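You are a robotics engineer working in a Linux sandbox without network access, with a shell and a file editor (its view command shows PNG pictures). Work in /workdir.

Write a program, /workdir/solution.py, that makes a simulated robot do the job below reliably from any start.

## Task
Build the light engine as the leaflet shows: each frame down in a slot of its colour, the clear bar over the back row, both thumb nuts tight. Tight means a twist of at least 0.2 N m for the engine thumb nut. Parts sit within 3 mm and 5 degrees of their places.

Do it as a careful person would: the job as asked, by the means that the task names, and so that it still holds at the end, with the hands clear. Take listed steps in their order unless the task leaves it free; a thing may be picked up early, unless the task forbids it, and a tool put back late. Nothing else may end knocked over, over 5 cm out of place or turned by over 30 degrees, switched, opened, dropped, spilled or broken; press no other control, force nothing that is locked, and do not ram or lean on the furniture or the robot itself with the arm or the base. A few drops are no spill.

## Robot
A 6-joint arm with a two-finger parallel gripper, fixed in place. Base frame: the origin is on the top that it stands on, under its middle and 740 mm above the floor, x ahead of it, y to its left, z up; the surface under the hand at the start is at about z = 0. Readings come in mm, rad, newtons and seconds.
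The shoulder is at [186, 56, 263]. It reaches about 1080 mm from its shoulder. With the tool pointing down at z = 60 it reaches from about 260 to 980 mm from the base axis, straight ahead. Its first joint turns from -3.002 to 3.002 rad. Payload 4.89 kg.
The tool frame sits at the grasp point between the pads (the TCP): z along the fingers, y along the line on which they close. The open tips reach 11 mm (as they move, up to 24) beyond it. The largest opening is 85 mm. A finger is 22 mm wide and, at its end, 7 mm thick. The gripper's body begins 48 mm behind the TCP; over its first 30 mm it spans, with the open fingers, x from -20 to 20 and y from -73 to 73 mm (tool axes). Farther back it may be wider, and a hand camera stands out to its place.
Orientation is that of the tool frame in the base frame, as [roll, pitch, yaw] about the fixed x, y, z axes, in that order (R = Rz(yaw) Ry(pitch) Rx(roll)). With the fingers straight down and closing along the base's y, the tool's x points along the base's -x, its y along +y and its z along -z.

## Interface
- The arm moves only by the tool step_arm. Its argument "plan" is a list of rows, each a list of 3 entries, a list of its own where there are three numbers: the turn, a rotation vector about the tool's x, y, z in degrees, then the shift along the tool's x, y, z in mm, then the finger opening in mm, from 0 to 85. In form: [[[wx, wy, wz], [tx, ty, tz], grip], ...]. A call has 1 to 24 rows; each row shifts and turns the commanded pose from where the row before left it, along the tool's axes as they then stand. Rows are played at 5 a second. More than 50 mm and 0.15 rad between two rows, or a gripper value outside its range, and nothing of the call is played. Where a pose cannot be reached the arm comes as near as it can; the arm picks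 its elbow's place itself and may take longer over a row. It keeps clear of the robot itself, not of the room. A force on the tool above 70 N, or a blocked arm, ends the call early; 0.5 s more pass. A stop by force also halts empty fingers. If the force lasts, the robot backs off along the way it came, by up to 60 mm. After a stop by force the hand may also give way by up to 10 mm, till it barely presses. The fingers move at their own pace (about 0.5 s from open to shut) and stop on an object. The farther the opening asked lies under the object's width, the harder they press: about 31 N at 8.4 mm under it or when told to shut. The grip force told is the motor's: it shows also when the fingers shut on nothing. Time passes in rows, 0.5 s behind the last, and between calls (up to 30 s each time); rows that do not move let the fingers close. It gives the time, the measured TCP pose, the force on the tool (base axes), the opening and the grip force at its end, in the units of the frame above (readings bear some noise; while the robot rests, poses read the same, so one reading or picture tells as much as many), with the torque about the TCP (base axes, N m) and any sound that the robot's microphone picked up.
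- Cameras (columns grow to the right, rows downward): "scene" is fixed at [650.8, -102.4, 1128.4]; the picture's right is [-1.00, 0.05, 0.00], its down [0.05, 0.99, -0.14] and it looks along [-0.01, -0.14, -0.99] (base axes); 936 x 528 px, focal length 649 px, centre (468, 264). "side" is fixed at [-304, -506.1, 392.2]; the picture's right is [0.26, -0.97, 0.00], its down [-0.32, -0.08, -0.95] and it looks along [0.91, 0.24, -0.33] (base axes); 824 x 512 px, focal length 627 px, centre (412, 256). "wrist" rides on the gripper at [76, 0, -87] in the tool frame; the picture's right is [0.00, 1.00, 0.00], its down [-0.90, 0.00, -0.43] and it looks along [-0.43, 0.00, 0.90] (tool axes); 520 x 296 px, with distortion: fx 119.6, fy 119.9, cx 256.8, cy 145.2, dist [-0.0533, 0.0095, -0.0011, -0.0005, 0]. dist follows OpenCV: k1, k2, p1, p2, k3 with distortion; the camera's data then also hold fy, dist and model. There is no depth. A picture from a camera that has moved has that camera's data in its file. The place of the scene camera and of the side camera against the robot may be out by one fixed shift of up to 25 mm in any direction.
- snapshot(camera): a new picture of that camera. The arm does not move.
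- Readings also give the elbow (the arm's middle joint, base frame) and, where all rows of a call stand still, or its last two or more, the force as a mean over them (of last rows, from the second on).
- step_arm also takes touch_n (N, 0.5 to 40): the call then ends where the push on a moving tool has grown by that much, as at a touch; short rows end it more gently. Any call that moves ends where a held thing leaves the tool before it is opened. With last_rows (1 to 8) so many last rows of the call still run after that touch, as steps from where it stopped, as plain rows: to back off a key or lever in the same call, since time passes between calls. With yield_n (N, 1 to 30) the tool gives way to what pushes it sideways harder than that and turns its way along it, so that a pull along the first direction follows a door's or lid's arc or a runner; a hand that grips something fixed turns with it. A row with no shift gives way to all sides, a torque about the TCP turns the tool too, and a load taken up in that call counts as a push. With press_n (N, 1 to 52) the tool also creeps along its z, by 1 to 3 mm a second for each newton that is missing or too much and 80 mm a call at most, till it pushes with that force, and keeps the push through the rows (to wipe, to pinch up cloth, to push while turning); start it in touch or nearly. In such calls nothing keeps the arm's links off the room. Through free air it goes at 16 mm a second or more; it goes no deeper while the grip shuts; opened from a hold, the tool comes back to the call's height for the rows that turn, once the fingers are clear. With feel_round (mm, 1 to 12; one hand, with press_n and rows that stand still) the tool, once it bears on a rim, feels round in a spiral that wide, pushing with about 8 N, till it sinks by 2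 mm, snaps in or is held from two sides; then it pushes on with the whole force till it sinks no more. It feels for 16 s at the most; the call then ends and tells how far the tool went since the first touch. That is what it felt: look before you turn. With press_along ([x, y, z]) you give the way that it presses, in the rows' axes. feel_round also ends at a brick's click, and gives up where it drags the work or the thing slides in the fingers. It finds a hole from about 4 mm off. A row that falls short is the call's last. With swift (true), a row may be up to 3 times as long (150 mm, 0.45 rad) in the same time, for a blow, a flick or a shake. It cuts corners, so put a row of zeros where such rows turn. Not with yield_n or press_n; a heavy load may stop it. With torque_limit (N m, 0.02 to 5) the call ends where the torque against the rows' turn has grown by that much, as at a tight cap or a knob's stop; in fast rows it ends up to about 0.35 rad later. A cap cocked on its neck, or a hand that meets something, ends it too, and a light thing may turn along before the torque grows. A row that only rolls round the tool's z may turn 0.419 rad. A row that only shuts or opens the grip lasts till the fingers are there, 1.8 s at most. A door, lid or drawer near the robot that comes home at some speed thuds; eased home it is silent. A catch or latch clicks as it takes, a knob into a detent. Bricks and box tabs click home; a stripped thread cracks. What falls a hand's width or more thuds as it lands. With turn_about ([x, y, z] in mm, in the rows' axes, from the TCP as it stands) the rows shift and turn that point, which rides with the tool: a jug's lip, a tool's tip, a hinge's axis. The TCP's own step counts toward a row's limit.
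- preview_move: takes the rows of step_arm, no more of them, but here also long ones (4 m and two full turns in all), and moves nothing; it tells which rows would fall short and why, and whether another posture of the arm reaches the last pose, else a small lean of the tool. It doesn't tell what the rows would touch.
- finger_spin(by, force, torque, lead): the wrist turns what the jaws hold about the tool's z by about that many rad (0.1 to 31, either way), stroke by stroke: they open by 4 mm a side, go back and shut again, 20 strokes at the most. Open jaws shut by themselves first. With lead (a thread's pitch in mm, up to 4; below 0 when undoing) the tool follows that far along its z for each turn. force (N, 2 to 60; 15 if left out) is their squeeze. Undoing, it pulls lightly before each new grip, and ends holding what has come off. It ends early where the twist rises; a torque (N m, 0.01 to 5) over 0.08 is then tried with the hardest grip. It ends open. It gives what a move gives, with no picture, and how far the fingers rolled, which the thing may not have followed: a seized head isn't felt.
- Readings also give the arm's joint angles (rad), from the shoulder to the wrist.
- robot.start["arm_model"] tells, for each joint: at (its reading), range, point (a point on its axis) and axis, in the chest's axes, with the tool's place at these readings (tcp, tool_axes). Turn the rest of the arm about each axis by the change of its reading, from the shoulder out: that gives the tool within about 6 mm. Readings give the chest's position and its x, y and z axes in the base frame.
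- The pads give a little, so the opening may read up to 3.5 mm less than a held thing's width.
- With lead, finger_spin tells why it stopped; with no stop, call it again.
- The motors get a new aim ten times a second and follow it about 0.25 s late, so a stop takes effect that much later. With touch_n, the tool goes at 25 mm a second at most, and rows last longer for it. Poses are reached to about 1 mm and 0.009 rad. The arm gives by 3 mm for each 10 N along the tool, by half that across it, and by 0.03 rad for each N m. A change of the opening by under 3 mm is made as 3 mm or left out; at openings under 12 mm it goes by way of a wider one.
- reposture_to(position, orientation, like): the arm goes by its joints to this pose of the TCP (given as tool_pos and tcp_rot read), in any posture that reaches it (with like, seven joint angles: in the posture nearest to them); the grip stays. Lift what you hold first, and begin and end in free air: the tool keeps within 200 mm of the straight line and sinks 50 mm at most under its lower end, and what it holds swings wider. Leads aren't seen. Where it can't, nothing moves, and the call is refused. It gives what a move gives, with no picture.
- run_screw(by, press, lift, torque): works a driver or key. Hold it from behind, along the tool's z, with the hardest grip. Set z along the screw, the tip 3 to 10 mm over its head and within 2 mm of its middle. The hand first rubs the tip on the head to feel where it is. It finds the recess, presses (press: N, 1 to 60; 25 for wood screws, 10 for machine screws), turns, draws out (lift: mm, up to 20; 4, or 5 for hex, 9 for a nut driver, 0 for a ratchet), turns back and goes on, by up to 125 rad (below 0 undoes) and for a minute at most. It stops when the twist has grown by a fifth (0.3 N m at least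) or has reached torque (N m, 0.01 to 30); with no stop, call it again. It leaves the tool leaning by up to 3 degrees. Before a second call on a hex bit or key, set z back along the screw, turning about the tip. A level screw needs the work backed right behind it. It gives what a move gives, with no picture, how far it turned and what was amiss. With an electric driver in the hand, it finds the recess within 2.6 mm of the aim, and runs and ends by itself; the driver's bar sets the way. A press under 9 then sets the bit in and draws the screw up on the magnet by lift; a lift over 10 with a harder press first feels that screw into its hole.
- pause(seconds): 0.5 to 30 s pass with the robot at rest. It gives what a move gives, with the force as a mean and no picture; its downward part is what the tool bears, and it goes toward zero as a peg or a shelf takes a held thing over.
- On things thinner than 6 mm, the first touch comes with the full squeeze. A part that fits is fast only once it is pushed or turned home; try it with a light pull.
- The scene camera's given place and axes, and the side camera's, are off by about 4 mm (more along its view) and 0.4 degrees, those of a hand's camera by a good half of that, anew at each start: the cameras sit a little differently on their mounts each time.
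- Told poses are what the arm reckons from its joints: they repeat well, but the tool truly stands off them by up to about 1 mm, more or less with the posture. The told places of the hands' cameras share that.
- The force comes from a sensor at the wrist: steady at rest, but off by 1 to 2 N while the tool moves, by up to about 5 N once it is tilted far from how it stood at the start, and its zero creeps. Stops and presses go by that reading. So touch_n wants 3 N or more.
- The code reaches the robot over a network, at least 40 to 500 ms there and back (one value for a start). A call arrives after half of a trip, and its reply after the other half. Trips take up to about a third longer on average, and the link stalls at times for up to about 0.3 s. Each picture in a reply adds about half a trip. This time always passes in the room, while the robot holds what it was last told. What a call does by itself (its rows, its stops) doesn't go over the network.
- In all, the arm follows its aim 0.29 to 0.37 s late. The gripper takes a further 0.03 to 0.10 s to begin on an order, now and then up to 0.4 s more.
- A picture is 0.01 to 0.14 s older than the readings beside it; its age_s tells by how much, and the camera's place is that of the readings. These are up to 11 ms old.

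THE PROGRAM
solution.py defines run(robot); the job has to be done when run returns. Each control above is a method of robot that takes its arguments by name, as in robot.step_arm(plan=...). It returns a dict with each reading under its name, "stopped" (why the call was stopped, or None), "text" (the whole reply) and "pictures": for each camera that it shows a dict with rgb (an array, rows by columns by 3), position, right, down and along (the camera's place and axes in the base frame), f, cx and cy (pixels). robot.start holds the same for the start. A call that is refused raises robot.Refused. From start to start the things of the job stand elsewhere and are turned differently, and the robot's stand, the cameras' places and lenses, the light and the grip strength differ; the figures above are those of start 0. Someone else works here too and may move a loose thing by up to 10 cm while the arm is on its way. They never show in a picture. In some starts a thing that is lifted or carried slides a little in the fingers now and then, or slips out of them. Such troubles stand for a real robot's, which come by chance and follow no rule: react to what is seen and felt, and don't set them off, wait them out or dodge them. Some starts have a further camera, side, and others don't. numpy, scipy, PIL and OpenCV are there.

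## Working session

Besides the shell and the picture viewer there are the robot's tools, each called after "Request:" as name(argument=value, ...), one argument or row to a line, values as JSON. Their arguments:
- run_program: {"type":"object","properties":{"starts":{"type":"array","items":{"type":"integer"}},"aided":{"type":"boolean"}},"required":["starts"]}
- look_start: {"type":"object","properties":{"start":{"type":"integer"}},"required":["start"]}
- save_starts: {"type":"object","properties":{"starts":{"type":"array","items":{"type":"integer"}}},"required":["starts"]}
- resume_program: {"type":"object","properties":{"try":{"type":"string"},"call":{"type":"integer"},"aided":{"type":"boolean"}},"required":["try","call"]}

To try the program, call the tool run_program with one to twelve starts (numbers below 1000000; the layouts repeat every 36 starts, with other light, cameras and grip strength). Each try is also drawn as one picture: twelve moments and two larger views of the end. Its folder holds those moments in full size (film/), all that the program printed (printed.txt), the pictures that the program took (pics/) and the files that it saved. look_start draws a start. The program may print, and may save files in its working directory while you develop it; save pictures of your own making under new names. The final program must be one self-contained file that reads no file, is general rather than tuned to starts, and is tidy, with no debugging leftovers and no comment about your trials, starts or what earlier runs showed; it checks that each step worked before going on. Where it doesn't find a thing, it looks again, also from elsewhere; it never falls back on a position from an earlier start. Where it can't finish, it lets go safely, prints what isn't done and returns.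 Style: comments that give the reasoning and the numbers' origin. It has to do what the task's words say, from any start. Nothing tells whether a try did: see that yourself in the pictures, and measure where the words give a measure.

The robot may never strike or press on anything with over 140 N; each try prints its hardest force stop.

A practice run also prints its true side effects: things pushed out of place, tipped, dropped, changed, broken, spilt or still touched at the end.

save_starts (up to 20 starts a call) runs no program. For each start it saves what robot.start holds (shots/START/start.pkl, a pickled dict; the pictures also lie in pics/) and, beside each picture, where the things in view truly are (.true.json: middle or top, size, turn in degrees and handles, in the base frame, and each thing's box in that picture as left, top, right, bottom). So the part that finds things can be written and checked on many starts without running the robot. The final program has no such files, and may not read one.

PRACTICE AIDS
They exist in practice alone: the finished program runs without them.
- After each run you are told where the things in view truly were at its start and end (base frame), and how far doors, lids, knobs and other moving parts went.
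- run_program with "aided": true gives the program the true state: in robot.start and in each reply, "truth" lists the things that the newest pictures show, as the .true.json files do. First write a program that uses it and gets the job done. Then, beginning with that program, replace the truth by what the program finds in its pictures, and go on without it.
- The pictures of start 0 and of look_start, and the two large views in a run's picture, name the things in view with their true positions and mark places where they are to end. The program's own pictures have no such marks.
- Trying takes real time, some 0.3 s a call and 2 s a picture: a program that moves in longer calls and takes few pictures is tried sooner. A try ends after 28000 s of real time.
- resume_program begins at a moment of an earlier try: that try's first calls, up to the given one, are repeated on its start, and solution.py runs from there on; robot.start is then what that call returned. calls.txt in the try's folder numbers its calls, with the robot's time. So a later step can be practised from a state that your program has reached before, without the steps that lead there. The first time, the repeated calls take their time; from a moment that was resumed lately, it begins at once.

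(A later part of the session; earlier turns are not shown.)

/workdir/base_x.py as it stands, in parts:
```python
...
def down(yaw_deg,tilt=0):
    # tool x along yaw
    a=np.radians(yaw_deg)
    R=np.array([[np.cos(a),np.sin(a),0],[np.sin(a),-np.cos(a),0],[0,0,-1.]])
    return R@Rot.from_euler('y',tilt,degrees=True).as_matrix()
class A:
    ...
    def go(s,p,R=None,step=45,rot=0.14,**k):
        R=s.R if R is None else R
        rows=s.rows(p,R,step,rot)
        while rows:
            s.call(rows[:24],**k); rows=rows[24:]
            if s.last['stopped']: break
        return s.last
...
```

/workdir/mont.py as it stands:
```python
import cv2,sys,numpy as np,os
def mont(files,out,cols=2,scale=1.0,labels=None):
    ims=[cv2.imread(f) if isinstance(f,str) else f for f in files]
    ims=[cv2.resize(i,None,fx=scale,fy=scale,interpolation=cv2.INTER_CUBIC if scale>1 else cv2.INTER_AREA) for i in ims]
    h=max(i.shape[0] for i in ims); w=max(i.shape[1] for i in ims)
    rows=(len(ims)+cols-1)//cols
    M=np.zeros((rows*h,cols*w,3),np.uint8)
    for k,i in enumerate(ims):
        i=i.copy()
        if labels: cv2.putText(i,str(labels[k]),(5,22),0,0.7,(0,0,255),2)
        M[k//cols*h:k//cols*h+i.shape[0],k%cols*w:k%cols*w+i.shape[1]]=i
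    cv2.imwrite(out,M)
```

Request:
run_program(
  starts=[12],
)

```text
start 12: the program ran to its end; ended at 208 s after 132 calls; force stops 0; side effects: none; picture: runs/005_start12/film.png
truly, at the start (base frame, mm): relay lens middle [247.0, -410.0, 26.0], turned 20.0 degrees; red picture panel middle [235.0, -376.0, 31.0], turned 20.0 degrees; fold mirror middle [223.0, -342.0, 26.0], turned 20.0 degrees; purple dichroic mirror middle [211.0, -308.0, 26.0], turned 20.0 degrees; fold mirror middle [199.0, -274.0, 26.0], turned 20.0 degrees; relay lens middle [187.0, -240.0, 26.0], turned 20.0 degrees; green picture panel middle [175.0, -206.0, 31.0], turned 20.0 degrees; lens array middle [749.0, -402.0, 26.0], turned 1.0 degrees; fold mirror middle [748.0, -366.0, 26.0], turned 1.0 degrees; blue picture panel middle [748.0, -330.0, 31.0], turned 1.0 degrees; polarising plate middle [747.0, -294.0, 26.0], turned 1.0 degrees; yellow dichroic mirror middle [746.0, -258.0, 26.0], turned 1.0 degrees; lens array middle [745.0, -222.0, 26.0], turned 1.0 degrees; condenser lens middle [744.0, -186.0, 26.0], turned 1.0 degrees; combining prism middle [146.0, -485.0, 17.0], turned 37.0 degrees; flanged zoom lens middle [902.0, -254.0, 24.0], turned 91.0 degrees
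truly, at the end (base frame, mm): relay lens middle [247.0, -410.0, 26.0], turned 20.0 degrees; red picture panel middle [235.0, -376.0, 31.0], turned 20.0 degrees; fold mirror middle [223.0, -342.0, 26.0], turned 20.0 degrees; purple dichroic mirror middle [211.0, -308.0, 26.0], turned 20.0 degrees; fold mirror middle [199.0, -274.0, 26.0], turned 20.0 degrees; relay lens middle [187.0, -240.0, 26.0], turned 20.0 degrees; green picture panel middle [175.0, -206.0, 31.0], turned 20.0 degrees; lens array middle [749.0, -402.0, 26.0], turned 1.0 degrees; fold mirror middle [749.0, -366.0, 26.0], turned 1.0 degrees; blue picture panel middle [748.0, -330.0, 31.0], turned 1.0 degrees; polarising plate middle [747.0, -294.0, 26.0], turned 1.0 degrees; yellow dichroic mirror middle [746.0, -258.0, 26.0], turned 1.0 degrees; lens array middle [745.0, -222.0, 26.0], turned 1.0 degrees; condenser lens middle [744.0, -186.0, 26.0], turned 1.0 degrees; combining prism middle [146.0, -485.0, 17.0], turned 37.0 degrees; flanged zoom lens middle [902.0, -254.0, 24.0], turned 91.0 degrees
.0] w 85.3 0.1 stop None [] 0.9
step 1 {} t 177.2 p [399.5, -500.3, 149.5] rot [-3.142, 0.0, -1.564] F [0.3, 0.6, 0.4] T [-0.1, 0.03, 0.0] w 85.3 0.0 stop None [] 0.7
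step 1 {} t 178.7 p [399.5, -500.3, 149.5] rot [-3.142, 0.0, -1.564] F [0.2, 0.7, 0.5] T [-0.1, 0.02, 0.0] w 85.3 0.2 stop None [] 0.8
step 1 {} t 180.0 p [399.5, -500.3, 149.5] rot [-3.142, 0.0, -1.564] F [0.2, 0.7, 0.5] T [-0.11, 0.02, 0.0] w 85.3 0.0 stop None [] 0.7
step 1 {} t 181.3 p [399.5, -500.3, 149.5] rot [-3.142, 0.0, -1.564] F [0.2, 0.6, 0.5] T [-0.1, 0.02, 0.0] w 85.3 0.1 stop None [] 0.8
step 1 {} t 182.6 p [399.5, -500.3, 149.5] rot [-3.142, 0.0, -1.564] F [0.2, 0.5, 0.5] T [-0.08, 0.02, -0.01] w 85.3 0.1 stop None [] 0.8
step 1 {} t 183.9 p [399.5, -501.1, 150.4] rot [-3.142, 0.0, -1.564] F [-0.1, 0.7, 0.0] T [-0.1, -0.03, -0.01] w 85.3 0.1 stop None [] 0.7
step 4 {} t 185.9 p [399.6, -501.1, 150.3] rot [-3.142, 0.0, -1.564] F [-0.1, 0.7, 0.3] T [-0.11, -0.02, 0.0] w 85.3 0.2 stop None [] 1.3
step 4 {} t 187.7 p [399.6, -501.1, 150.3] rot [-3.142, 0.0, -1.564] F [-0.3, 0.7, 0.2] T [-0.11, -0.05, -0.01] w 85.3 0.0 stop None [] 1.1
step 4 {} t 189.7 p [399.1, -501.1, 150.0] rot [-3.142, 0.0, -1.564] F [0.5, 1.0, 0.0] T [-0.14, 0.06, -0.02] w 85.3 0.0 stop None [] 1.1
step 4 {} t 191.5 p [399.1, -501.1, 150.1] rot [-3.142, 0.0, -1.564] F [0.7, 0.9, 0.1] T [-0.13, 0.08, -0.01] w 85.3 0.0 stop None [] 1.0
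step 1 {} t 193.0 p [399.1, -501.2, 150.1] rot [3.142, 0.005, -1.564] F [0.3, 0.9, 0.4] T [-0.13, 0.05, -0.01] w 60.1 0.2 stop None [] 0.8
snap wrist grip60 0.7 
snap side grip60 0.9 
step 1 {} t 195.8 p [399.1, -501.2, 150.1] rot [3.142, 0.005, -1.564] F [0.3, 1.0, 0.4] T [-0.15, 0.04, -0.01] w 40.0 0.1 stop None [] 0.9
snap wrist grip40 0.6 
snap side grip40 0.9 
step 1 {} t 198.4 p [399.1, -501.2, 150.0] rot [3.142, 0.005, -1.564] F [0.4, 1.1, 0.4] T [-0.18, 0.05, 0.01] w 20.0 0.1 stop None [] 0.9
snap wrist grip20 0.6 
snap side grip20 0.9 
step 1 {} t 201.2 p [399.1, -501.2, 150.0] rot [3.142, 0.005, -1.564] F [0.3, 1.2, 0.3] T [-0.18, 0.03, -0.01] w 14.0 0.1 stop None [] 1.2
snap wrist grip14 0.7 
snap side grip14 1.2 
step 1 {} t 203.9 p [399.1, -501.2, 150.1] rot [3.142, 0.005, -1.564] F [0.2, 1.1, 0.2] T [-0.17, 0.02, -0.01] w 8.4 0.1 stop None [] 1.0
snap wrist grip8 0.7 
snap side grip8 1.1 
step 1 {} t 206.7 p [399.1, -501.2, 150.0] rot [3.142, 0.005, -1.564] F [0.2, 1.1, 0.4] T [-0.16, 0.02, 0.0] w 0.0 26.4 stop None [] 1.1
snap wrist grip0 0.8 
snap side grip0 1.2
```

```bash
cd /workdir; grep -n "" runs/005_start12/printed.txt | tail -42 | head -14| cut -c1-150; python3 -c "
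from mont import *
import pickle
S=pickle.load(open('runs/005_start12/shots.pkl','rb'))
print([(i,s['tag']) for i,s in enumerate(S)])
g=lambda im:(255*(im/255.)**0.7).astype(np.uint8)
for n,ids in enumerate([[1,2,3,4],[9,11,12,13],[14,15,17,18],[19,20,22,24]]):
    ims=[g(S[i]['rgb'][:200,100:420,::-1]) for i in ids]
    mont(ims,f'v/m{n}.png',2,3,ids)
"
```

```text
91:step 10 {'touch_n': 6} t 156.7 p [536.0, -363.7, 163.8] rot [3.023, 0.143, -0.92] F [-0.4, 0.2, 0.0] T [-0.06, -0.07, 0.02] w 85.3 0.0 stop None []
92:snap wrist lens 0.8 
93:step 1 {} t 158.6 p [535.9, -363.7, 200.2] rot [3.023, 0.141, -0.92] F [0.5, 0.7, -0.5] T [-0.09, 0.07, 0.01] w 85.3 0.0 stop None [] 0.9
94:step 7 {} t 161.1 p [800.5, -498.6, 250.2] rot [-3.14, -0.001, -1.564] F [0.3, 0.5, -0.2] T [-0.07, 0.05, 0.0] w 85.3 0.2 stop None [] 1.4
95:step 12 {} t 164.8 p [298.8, -599.3, 300.3] rot [-3.137, 0.0, -1.562] F [0.6, 0.1, 0.4] T [0.0, 0.09, 0.0] w 85.3 0.1 stop None [] 1.9
96:snap scene  1.0 
97:snap side  1.0 
98:step 5 {} t 168.2 p [400.8, -500.5, 149.6] rot [3.14, -0.001, -1.573] F [-0.2, 0.9, 0.3] T [-0.14, -0.05, 0.0] w 85.3 0.1 stop None [] 1.3
99:step 1 {} t 169.4 p [399.7, -500.7, 149.5] rot [3.141, -0.001, -1.573] F [0.4, 0.6, 0.6] T [-0.1, 0.04, 0.01] w 85.3 0.0 stop None [] 0.8
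100:step 1 {} t 170.8 p [399.8, -499.5, 150.4] rot [3.141, -0.001, -1.573] F [0.5, 0.3, 0.2] T [-0.05, 0.07, -0.01] w 85.3 0.1 stop None [] 0.8
101:step 1 {} t 172.2 p [399.8, -499.6, 150.4] rot [3.141, -0.001, -1.573] F [0.0, 0.3, 0.4] T [-0.06, -0.01, -0.01] w 85.3 0.0 stop None [] 0.8
102:step 1 {} t 173.4 p [400.8, -500.5, 149.4] rot [3.141, -0.001, -1.573] F [0.1, 0.5, 0.3] T [-0.07, -0.01, 0.0] w 85.3 0.0 stop None [] 0.7
103:step 1 {} t 174.7 p [399.5, -500.4, 149.5] rot [-3.142, 0.0, -1.564] F [0.1, 0.5, 0.6] T [-0.09, -0.01, 0.0] w 85.3 0.1 stop None [] 0.7
104:step 1 {} t 175.9 p [399.5, -500.3, 149.5] rot [-3.142, 0.0, -1.564] F [0.1, 0.4, 0.7] T [-0.06, 0.01, 0.0] w 85.3 0.1 stop None [] 0.9
[(0, 'eng'), (1, 'eng'), (2, 'eng'), (3, 'eng'), (4, 'eng'), (5, 'eng'), (6, 'eng'), (7, 'eng'), (8, 'eng'), (9, 'rackR'), (10, 'rackR'), (11, 'fan'), (12, 'lens'), (13, 'bar'), (14, 'barend'), (15, 'prism'), (16, 'rackL'), (17, 'nut'), (18, 'prism'), (19, 'rackL'), (20, 'eng'), (21, 'eng'), (22, 'fan'), (23, 'rackR'), (24, 'lens'), (25, ''), (26, ''), (27, 'grip60'), (28, 'grip60'), (29, 'grip40'), (30, 'grip40'), (31, 'grip20'), (32, 'grip20'), (33, 'grip14'), (34, 'grip14'), (35, 'grip8'), (36, 'grip8'), (37, 'grip0'), (38, 'grip0')]
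```

View /workdir/v/m0.png

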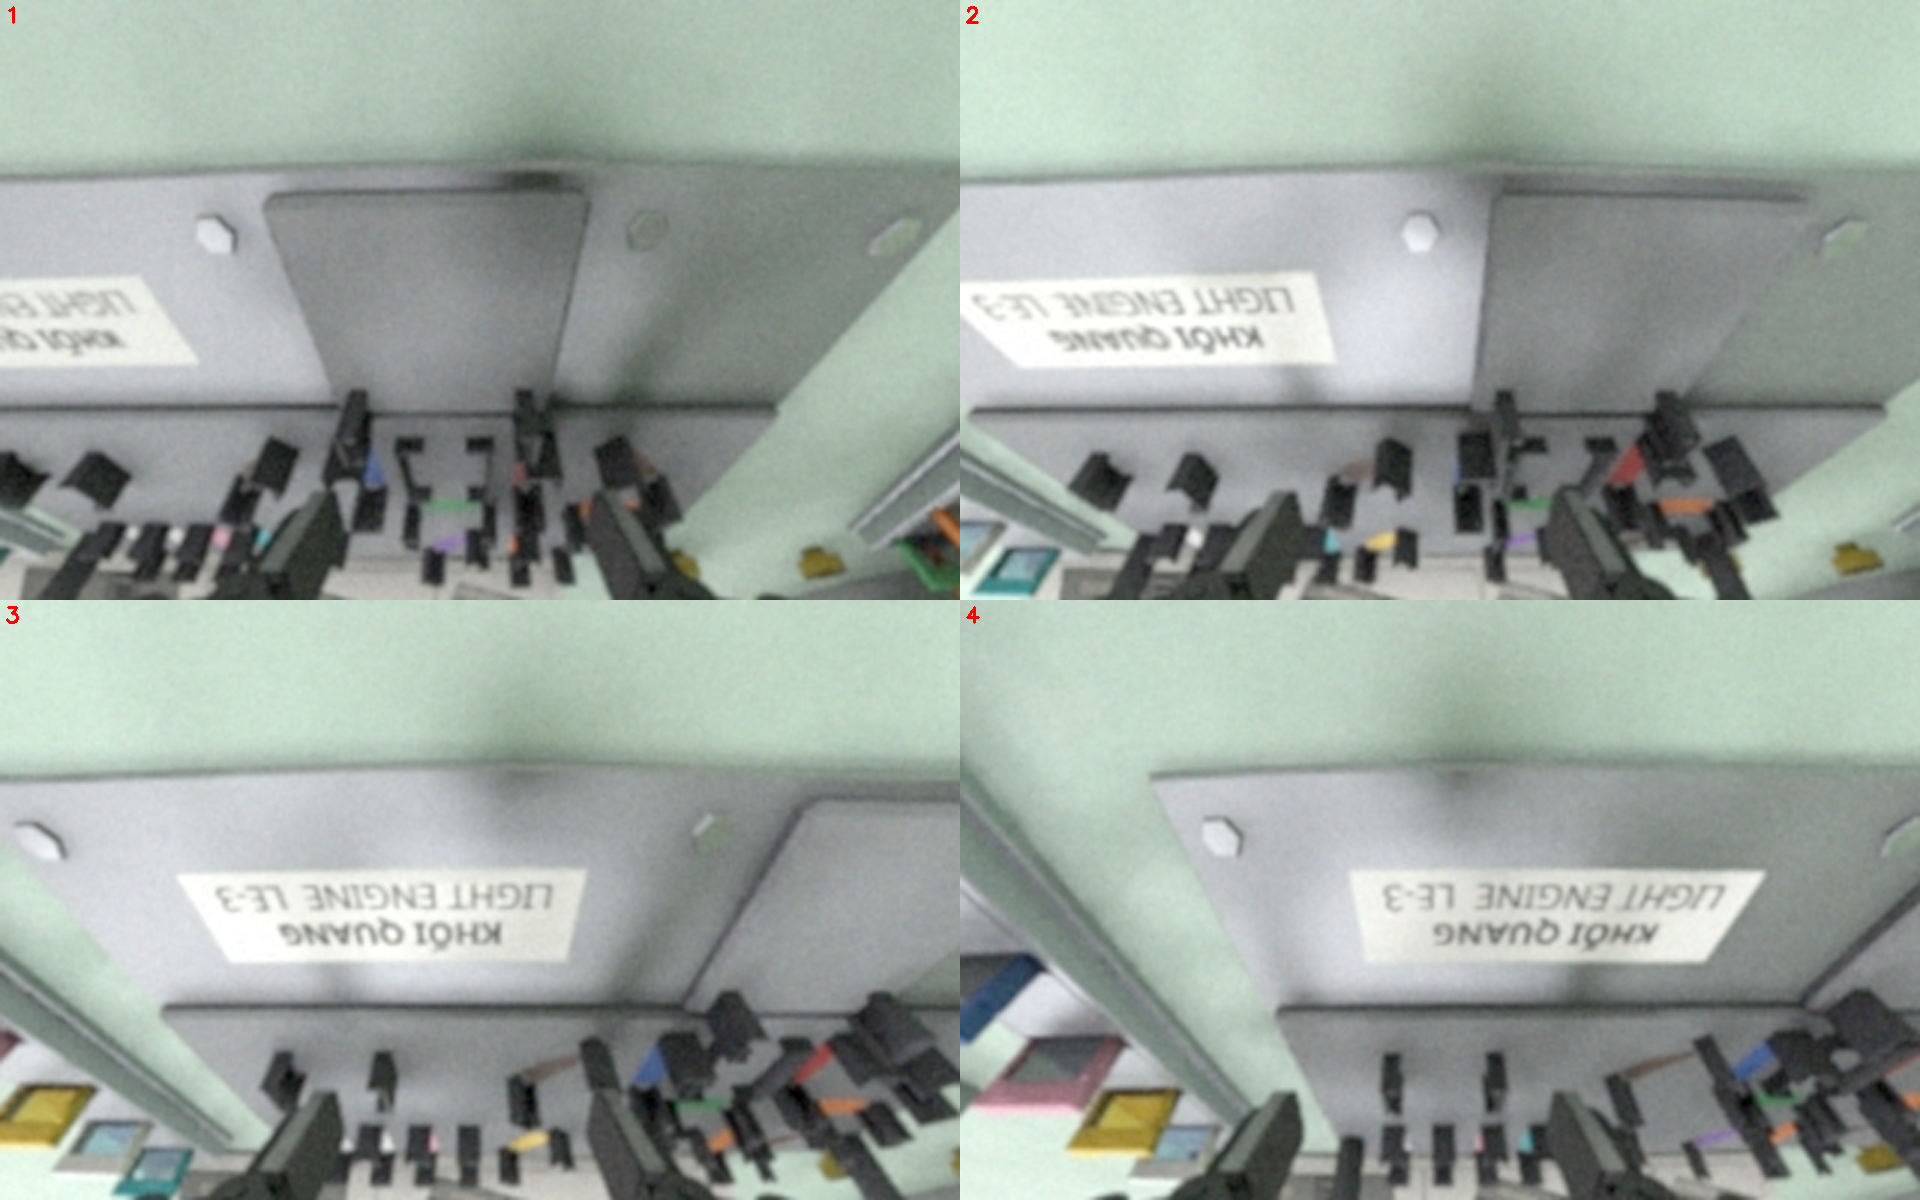

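View /workdir/v/m1.png

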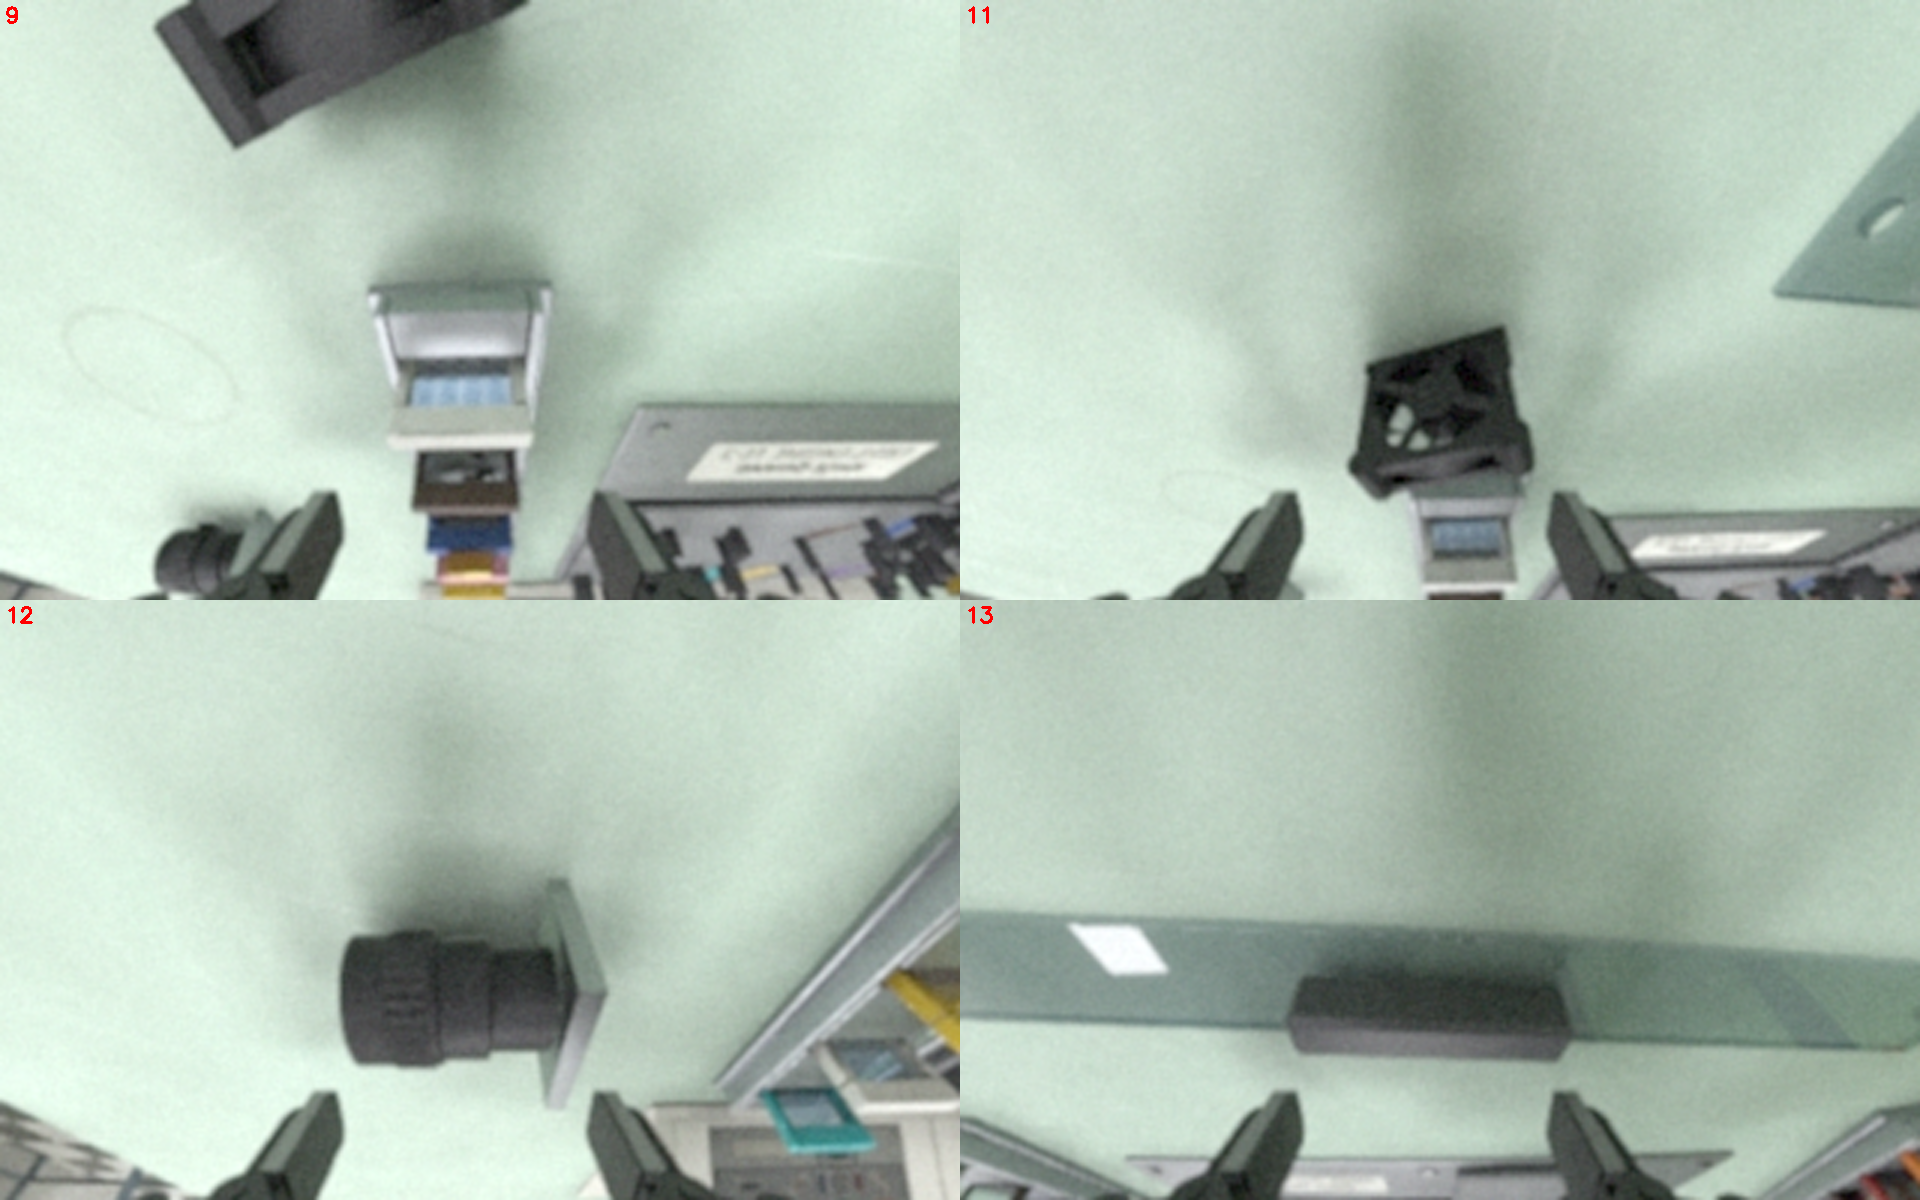

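View /workdir/v/m2.png

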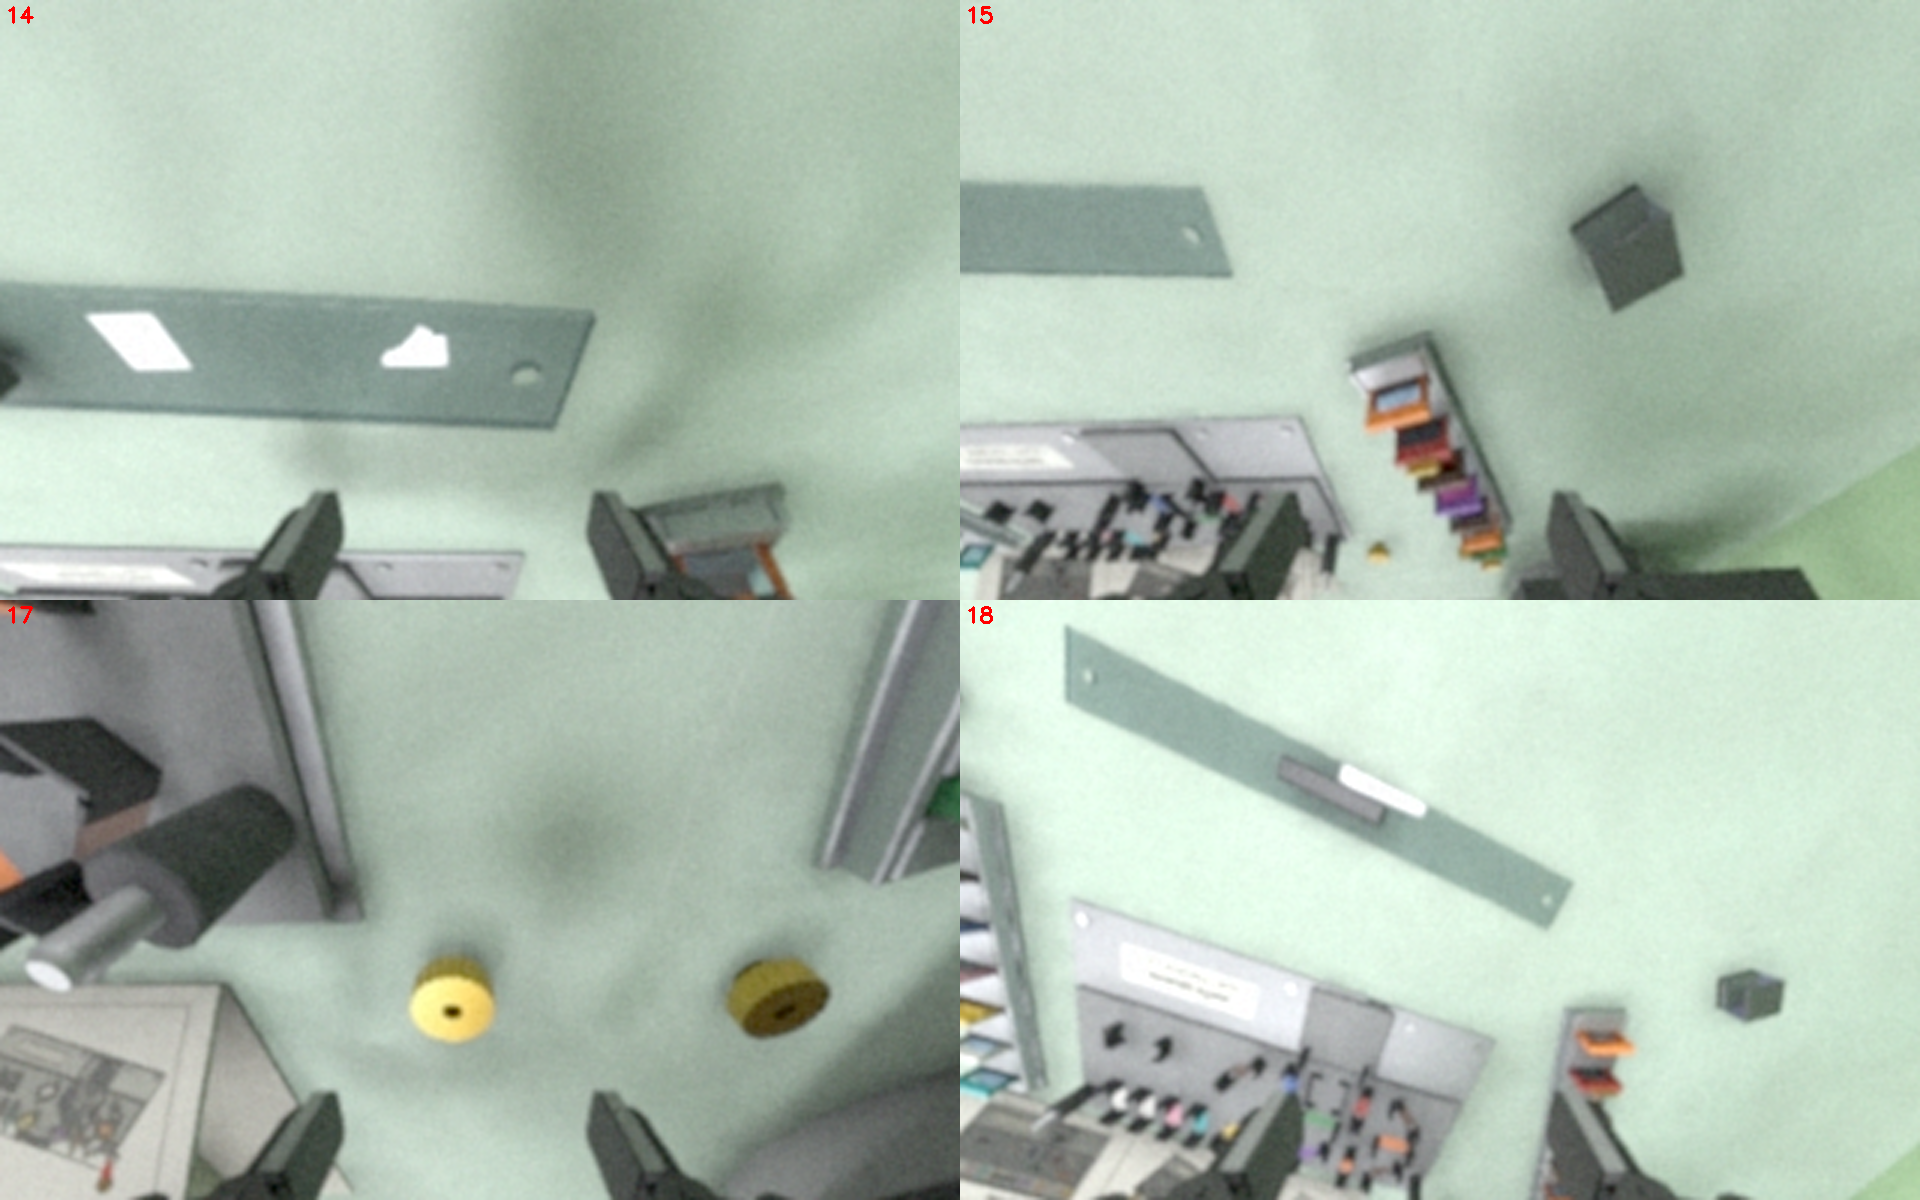

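```bash
cd /workdir; sed -n 50,90p runs/005_start12/printed.txt | cut -c1-110; cat base_x.py > solution.py; cat >> solution.py <<'E'
def run(robot):
    a=A(robot)
    a.go([456,-400,300]); a.go([500,-450,120],down(270))
    log=[]
    def st(w,t,tag,n=1,**k):
        r=robot.step_arm(plan=[[list(np.array(w)/n),list(np.array(t)/n),85]]*n,**k); a.last=r
        log.append((tag,w,t,r['tool_pos'],r['tcp_rot'],r['joint angles'],r['ft_force']))
    for ax in range(3):
        for sg in (1,-1):
            for i in range(12):
                t=[0,0,0];t[ax]=0.25*sg; st([0,0,0],t,'t%d'%ax)
    for sg in (1,-1):
        for i in range(10): st([0,0,0.15*sg],[0,0,0],'rz')
    for i in range(6):
        st([0,0,0],[0,0,20],'dn');st([0,0,0],[0,0,-20],'up')
    for i in range(15): st([0,0,0],[0,0,2],'dn2')
    for i in range(5): st([0,0,0],[0,0,5],'dn5',touch_n=10)
    pickle.dump(log,open('log.pkl','wb'))
    print(robot.preview_move(plan=[[[0,0,170],[0,0,0],85]]))
    print(robot.preview_move(plan=[[[0,0,0],[0,-600,0],85]]))
    print(robot.preview_move(plan=[[[0,0,0],[-300,300,0],85]]))
    print(robot.pause(seconds=0.5))
E
```

```text
step 3 {} t 94.0 p [349.8, -445.0, 130.0] rot [-3.14, 0.436, -1.569] F [0.6, 1.7, 0.2] T [-0.24, 0.07, 0.02] w
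step 5 {} t 95.8 p [238.1, -444.1, 130.3] rot [3.137, 0.436, -1.574] F [0.9, 1.3, 0.6] T [-0.23, 0.13, 0.05] w
step 3 {'touch_n': 6} t 97.3 p [232.0, -444.2, 122.7] rot [3.122, 0.436, -1.59] F [0.9, 1.0, 1.0] T [-0.2, 0.0
snap wrist prism 0.8 
step 1 {} t 99.3 p [231.9, -444.1, 130.1] rot [3.122, 0.436, -1.59] F [0.8, 1.4, 0.7] T [-0.24, 0.09, 0.03] w 
step 2 {} t 101.7 p [235.1, -375.0, 129.5] rot [3.14, 0.438, -1.572] F [0.8, 1.2, 0.8] T [-0.24, 0.08, 0.05] w
step 2 {'touch_n': 6} t 105.8 p [235.1, -374.6, 53.2] rot [3.14, 0.438, -1.572] F [0.9, 1.5, 1.3] T [-0.29, 0.
snap wrist rackL 0.8 
step 2 {} t 108.1 p [235.0, -373.6, 140.4] rot [3.14, 0.435, -1.573] F [0.4, 1.4, 0.7] T [-0.25, 0.05, 0.02] w
step 6 {} t 111.3 p [288.7, -114.0, 141.0] rot [-3.14, 0.354, -1.571] F [0.5, 0.7, 0.7] T [-0.16, 0.05, 0.03] 
step 3 {'touch_n': 6} t 116.3 p [291.1, -114.2, 44.2] rot [-3.14, 0.346, -1.571] F [0.3, 1.5, 1.2] T [-0.3, 0.
snap wrist nut 0.7 
step 3 {} t 118.6 p [290.9, -113.8, 150.2] rot [-3.14, 0.344, -1.571] F [0.9, 0.8, 0.4] T [-0.14, 0.11, 0.03] 
step 7 {} t 122.0 p [400.6, -399.4, 199.2] rot [-3.14, 0.002, -1.567] F [0.6, 0.8, -0.2] T [-0.11, 0.1, -0.02]
step 12 {} t 123.9 p [402.1, -410.7, 199.6] rot [-3.14, 0.002, -1.213] F [0.4, 1.3, 0.8] T [-0.2, 0.05, -0.01]
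step 1 {} t 125.3 p [402.0, -410.7, 199.6] rot [-3.14, 0.002, -1.215] F [0.2, 1.2, 0.7] T [-0.19, 0.03, 0.0] w
step 10 {} t 126.6 p [401.0, -410.5, 199.5] rot [3.135, 0.006, -1.215] F [0.4, 1.2, 0.2] T [-0.18, 0.05, -0.01
step 10 {'touch_n': 6} t 127.9 p [400.3, -410.7, 198.2] rot [3.135, 0.006, -1.215] F [0.6, 0.9, 0.6] T [-0.14,
snap wrist prism 0.8 
step 1 {} t 129.8 p [400.4, -410.6, 198.3] rot [3.135, 0.006, -1.215] F [0.6, 0.8, 0.5] T [-0.12, 0.08, 0.0] w
step 9 {} t 131.1 p [400.6, -409.5, 198.7] rot [3.129, 0.007, -1.208] F [-0.1, 0.9, 0.3] T [-0.12, -0.02, 0.01
step 9 {'touch_n': 6} t 132.3 p [399.4, -407.8, 196.9] rot [3.121, 0.009, -1.208] F [0.3, 0.3, 0.3] T [-0.04, 
snap wrist rackL 0.7 
step 1 {} t 134.3 p [399.4, -407.9, 196.9] rot [3.121, 0.009, -1.208] F [0.3, 0.3, 0.3] T [-0.05, 0.04, 0.0] w
step 9 {} t 135.6 p [405.0, -403.9, 195.9] rot [3.112, 0.012, -1.19] F [0.2, 0.6, 0.4] T [-0.09, 0.01, 0.01] w
step 9 {'touch_n': 6} t 137.0 p [408.9, -400.1, 193.0] rot [3.108, 0.021, -1.176] F [0.3, 0.5, 0.2] T [-0.08, 
snap wrist eng 0.7 
step 1 {} t 138.9 p [409.1, -399.9, 193.5] rot [3.108, 0.019, -1.176] F [0.2, 0.5, 0.3] T [-0.08, 0.03, 0.0] w
step 9 {} t 140.2 p [413.1, -398.2, 192.2] rot [3.108, 0.019, -1.168] F [0.2, 0.1, 0.3] T [-0.01, 0.02, 0.0] w
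step 9 {'touch_n': 6} t 141.5 p [417.9, -395.6, 189.7] rot [3.094, 0.024, -1.152] F [0.1, 0.7, -0.3] T [-0.11,
snap wrist eng 0.7 
step 1 {} t 143.4 p [417.7, -395.7, 189.9] rot [3.094, 0.024, -1.152] F [0.2, 0.4, -0.2] T [-0.07, 0.02, 0.0] 
step 9 {} t 144.7 p [431.0, -396.7, 187.8] rot [3.082, 0.042, -1.128] F [0.0, 0.7, 0.4] T [-0.11, -0.01, 0.02]
step 9 {'touch_n': 6} t 146.2 p [441.0, -398.5, 183.5] rot [3.072, 0.052, -1.104] F [-0.3, 0.5, 0.7] T [-0.09,
snap wrist fan 0.7 
step 1 {} t 148.1 p [441.0, -398.6, 183.6] rot [3.071, 0.052, -1.106] F [0.0, 0.3, 0.7] T [-0.06, -0.03, 0.0] 
step 9 {} t 149.4 p [453.3, -393.6, 181.2] rot [3.059, 0.068, -1.08] F [-0.3, 0.2, 0.3] T [-0.05, -0.06, 0.01]
step 8 {'touch_n': 6} t 150.9 p [463.0, -389.7, 177.5] rot [3.053, 0.073, -1.054] F [-0.1, 0.5, 0.2] T [-0.08,
snap wrist rackR 0.7 
step 1 {} t 152.8 p [462.9, -389.7, 177.6] rot [3.053, 0.073, -1.054] F [-0.1, 0.4, 0.3] T [-0.07, -0.04, 0.01
step 10 {} t 154.3 p [506.4, -374.8, 172.8] rot [3.035, 0.115, -0.976] F [-0.4, -0.1, 0.1] T [-0.01, -0.06, 0.
```

Request:
run_program(
  starts=[12],
)

```text
start 12: the program ran to its end; ended at 170 s after 130 calls; force stops 0; side effects: none; picture: runs/006_start12/film.png
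truly, at the start (base frame, mm): relay lens middle [247.0, -410.0, 26.0], turned 20.0 degrees; red picture panel middle [235.0, -376.0, 31.0], turned 20.0 degrees; fold mirror middle [223.0, -342.0, 26.0], turned 20.0 degrees; purple dichroic mirror middle [211.0, -308.0, 26.0], turned 20.0 degrees; fold mirror middle [199.0, -274.0, 26.0], turned 20.0 degrees; relay lens middle [187.0, -240.0, 26.0], turned 20.0 degrees; green picture panel middle [175.0, -206.0, 31.0], turned 20.0 degrees; lens array middle [749.0, -402.0, 26.0], turned 1.0 degrees; fold mirror middle [748.0, -366.0, 26.0], turned 1.0 degrees; blue picture panel middle [748.0, -330.0, 31.0], turned 1.0 degrees; polarising plate middle [747.0, -294.0, 26.0], turned 1.0 degrees; yellow dichroic mirror middle [746.0, -258.0, 26.0], turned 1.0 degrees; lens array middle [745.0, -222.0, 26.0], turned 1.0 degrees; condenser lens middle [744.0, -186.0, 26.0], turned 1.0 degrees; combining prism middle [146.0, -485.0, 17.0], turned 37.0 degrees; flanged zoom lens middle [902.0, -254.0, 24.0], turned 91.0 degrees
truly, at the end (base frame, mm): relay lens middle [247.0, -410.0, 26.0], turned 20.0 degrees; red picture panel middle [235.0, -376.0, 31.0], turned 20.0 degrees; fold mirror middle [223.0, -342.0, 26.0], turned 20.0 degrees; purple dichroic mirror middle [211.0, -308.0, 26.0], turned 20.0 degrees; fold mirror middle [199.0, -274.0, 26.0], turned 20.0 degrees; relay lens middle [187.0, -240.0, 26.0], turned 20.0 degrees; green picture panel middle [175.0, -206.0, 31.0], turned 20.0 degrees; lens array middle [749.0, -402.0, 26.0], turned 1.0 degrees; fold mirror middle [748.0, -366.0, 26.0], turned 1.0 degrees; blue picture panel middle [748.0, -330.0, 31.0], turned 1.0 degrees; polarising plate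 middle [747.0, -294.0, 26.0], turned 1.0 degrees; yellow dichroic mirror middle [746.0, -258.0, 26.0], turned 1.0 degrees; lens array middle [745.0, -222.0, 26.0], turned 1.0 degrees; condenser lens middle [744.0, -186.0, 26.0], turned 1.0 degrees; combining prism middle [146.0, -485.0, 17.0], turned 37.0 degrees; flanged zoom lens middle [902.0, -254.0, 24.0], turned 91.0 degrees
step 10 {} t 2.9 p [456.2, -400.0, 299.6] rot [3.138, 0.0, -3.14] F [0.5, 1.0, 0.1] T [-0.17, 0.07, 0.0] w 85.3 0.0 stop None [] 1.9
step 12 {} t 6.5 p [501.0, -450.6, 119.3] rot [3.14, -0.005, -1.567] F [0.0, 0.7, 0.5] T [-0.1, 0.0, 0.01] w 85.3 0.0 stop None [] 2.0
{'stopped': None, 'text': 'every row is in reach', 'every row is in reach': '', 'pictures': {}}
{'stopped': None, 'text': 'would fall short: row 1 (row 1: joint 3 at its end (1 is at the shoulder); short by 231.0 mm and 0.0 rad; no clear posture reaches the last pose from here)', 'would fall short': 'row 1 (row 1: joint 3 at its end (1 is at the shoulder); short by 231.0 mm and 0.0 rad; no clear posture reaches the last pose from here)', 'pictures': {}}
{'stopped': None, 'text': "would fall short: row 1 (row 1: the arm would meet the robot's body; short by 69.0 mm and 0.0 rad; no clear posture reaches the last pose from here)", 'would fall short': "row 1 (row 1: the arm would meet the robot's body; short by 69.0 mm and 0.0 rad; no clear posture reaches the last pose from here)", 'pictures': {}}
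{'stopped': None, 'text': 'time: 170.0\ntool_pos: [500.9, -450.6, 64.5]\ntcp_rot: [3.142, -0.005, -1.569]\nft_force: [0.1, 0.6, 0.5]\nmean force: [0.16, 0.73, 0.59]\ntorque: [-0.11, 0.01, 0.01]\nwidth: 85.3\nfinger_force: 0.2\njoint angles: [-1.009, 0.649, 0.0, 1.773, 2.428, 1.574, -2.581]\nelbow: [203.1, -214.2, 601.1]\nchest position: [0.2, -0.1, 263.0]\nchest axes: [[1.0, 0.0, 0.0], [0.0, 1.0, 0.0], [0.0, 0.0, 1.0]]', 'time': 170.0, 'tool_pos': [500.9, -450.6, 64.5], 'tcp_rot': [3.142, -0.005, -1.569], 'ft_force': [0.1, 0.6, 0.5], 'mean force': [0.16, 0.73, 0.59], 'torque': [-0.11, 0.01, 0.01], 'width': 85.3, 'finger_force': 0.2, 'joint angles': [-1.009, 0.649, 0.0, 1.773, 2.428, 1.574, -2.581], 'elbow': [203.1, -214.2, 601.1], 'chest position': [0.2, -0.1, 263.0], 'chest axes': [[1.0, 0.0, 0.0], [0.0, 1.0, 0.0], [0.0, 0.0, 1.0]], 'pictures': {}}
```

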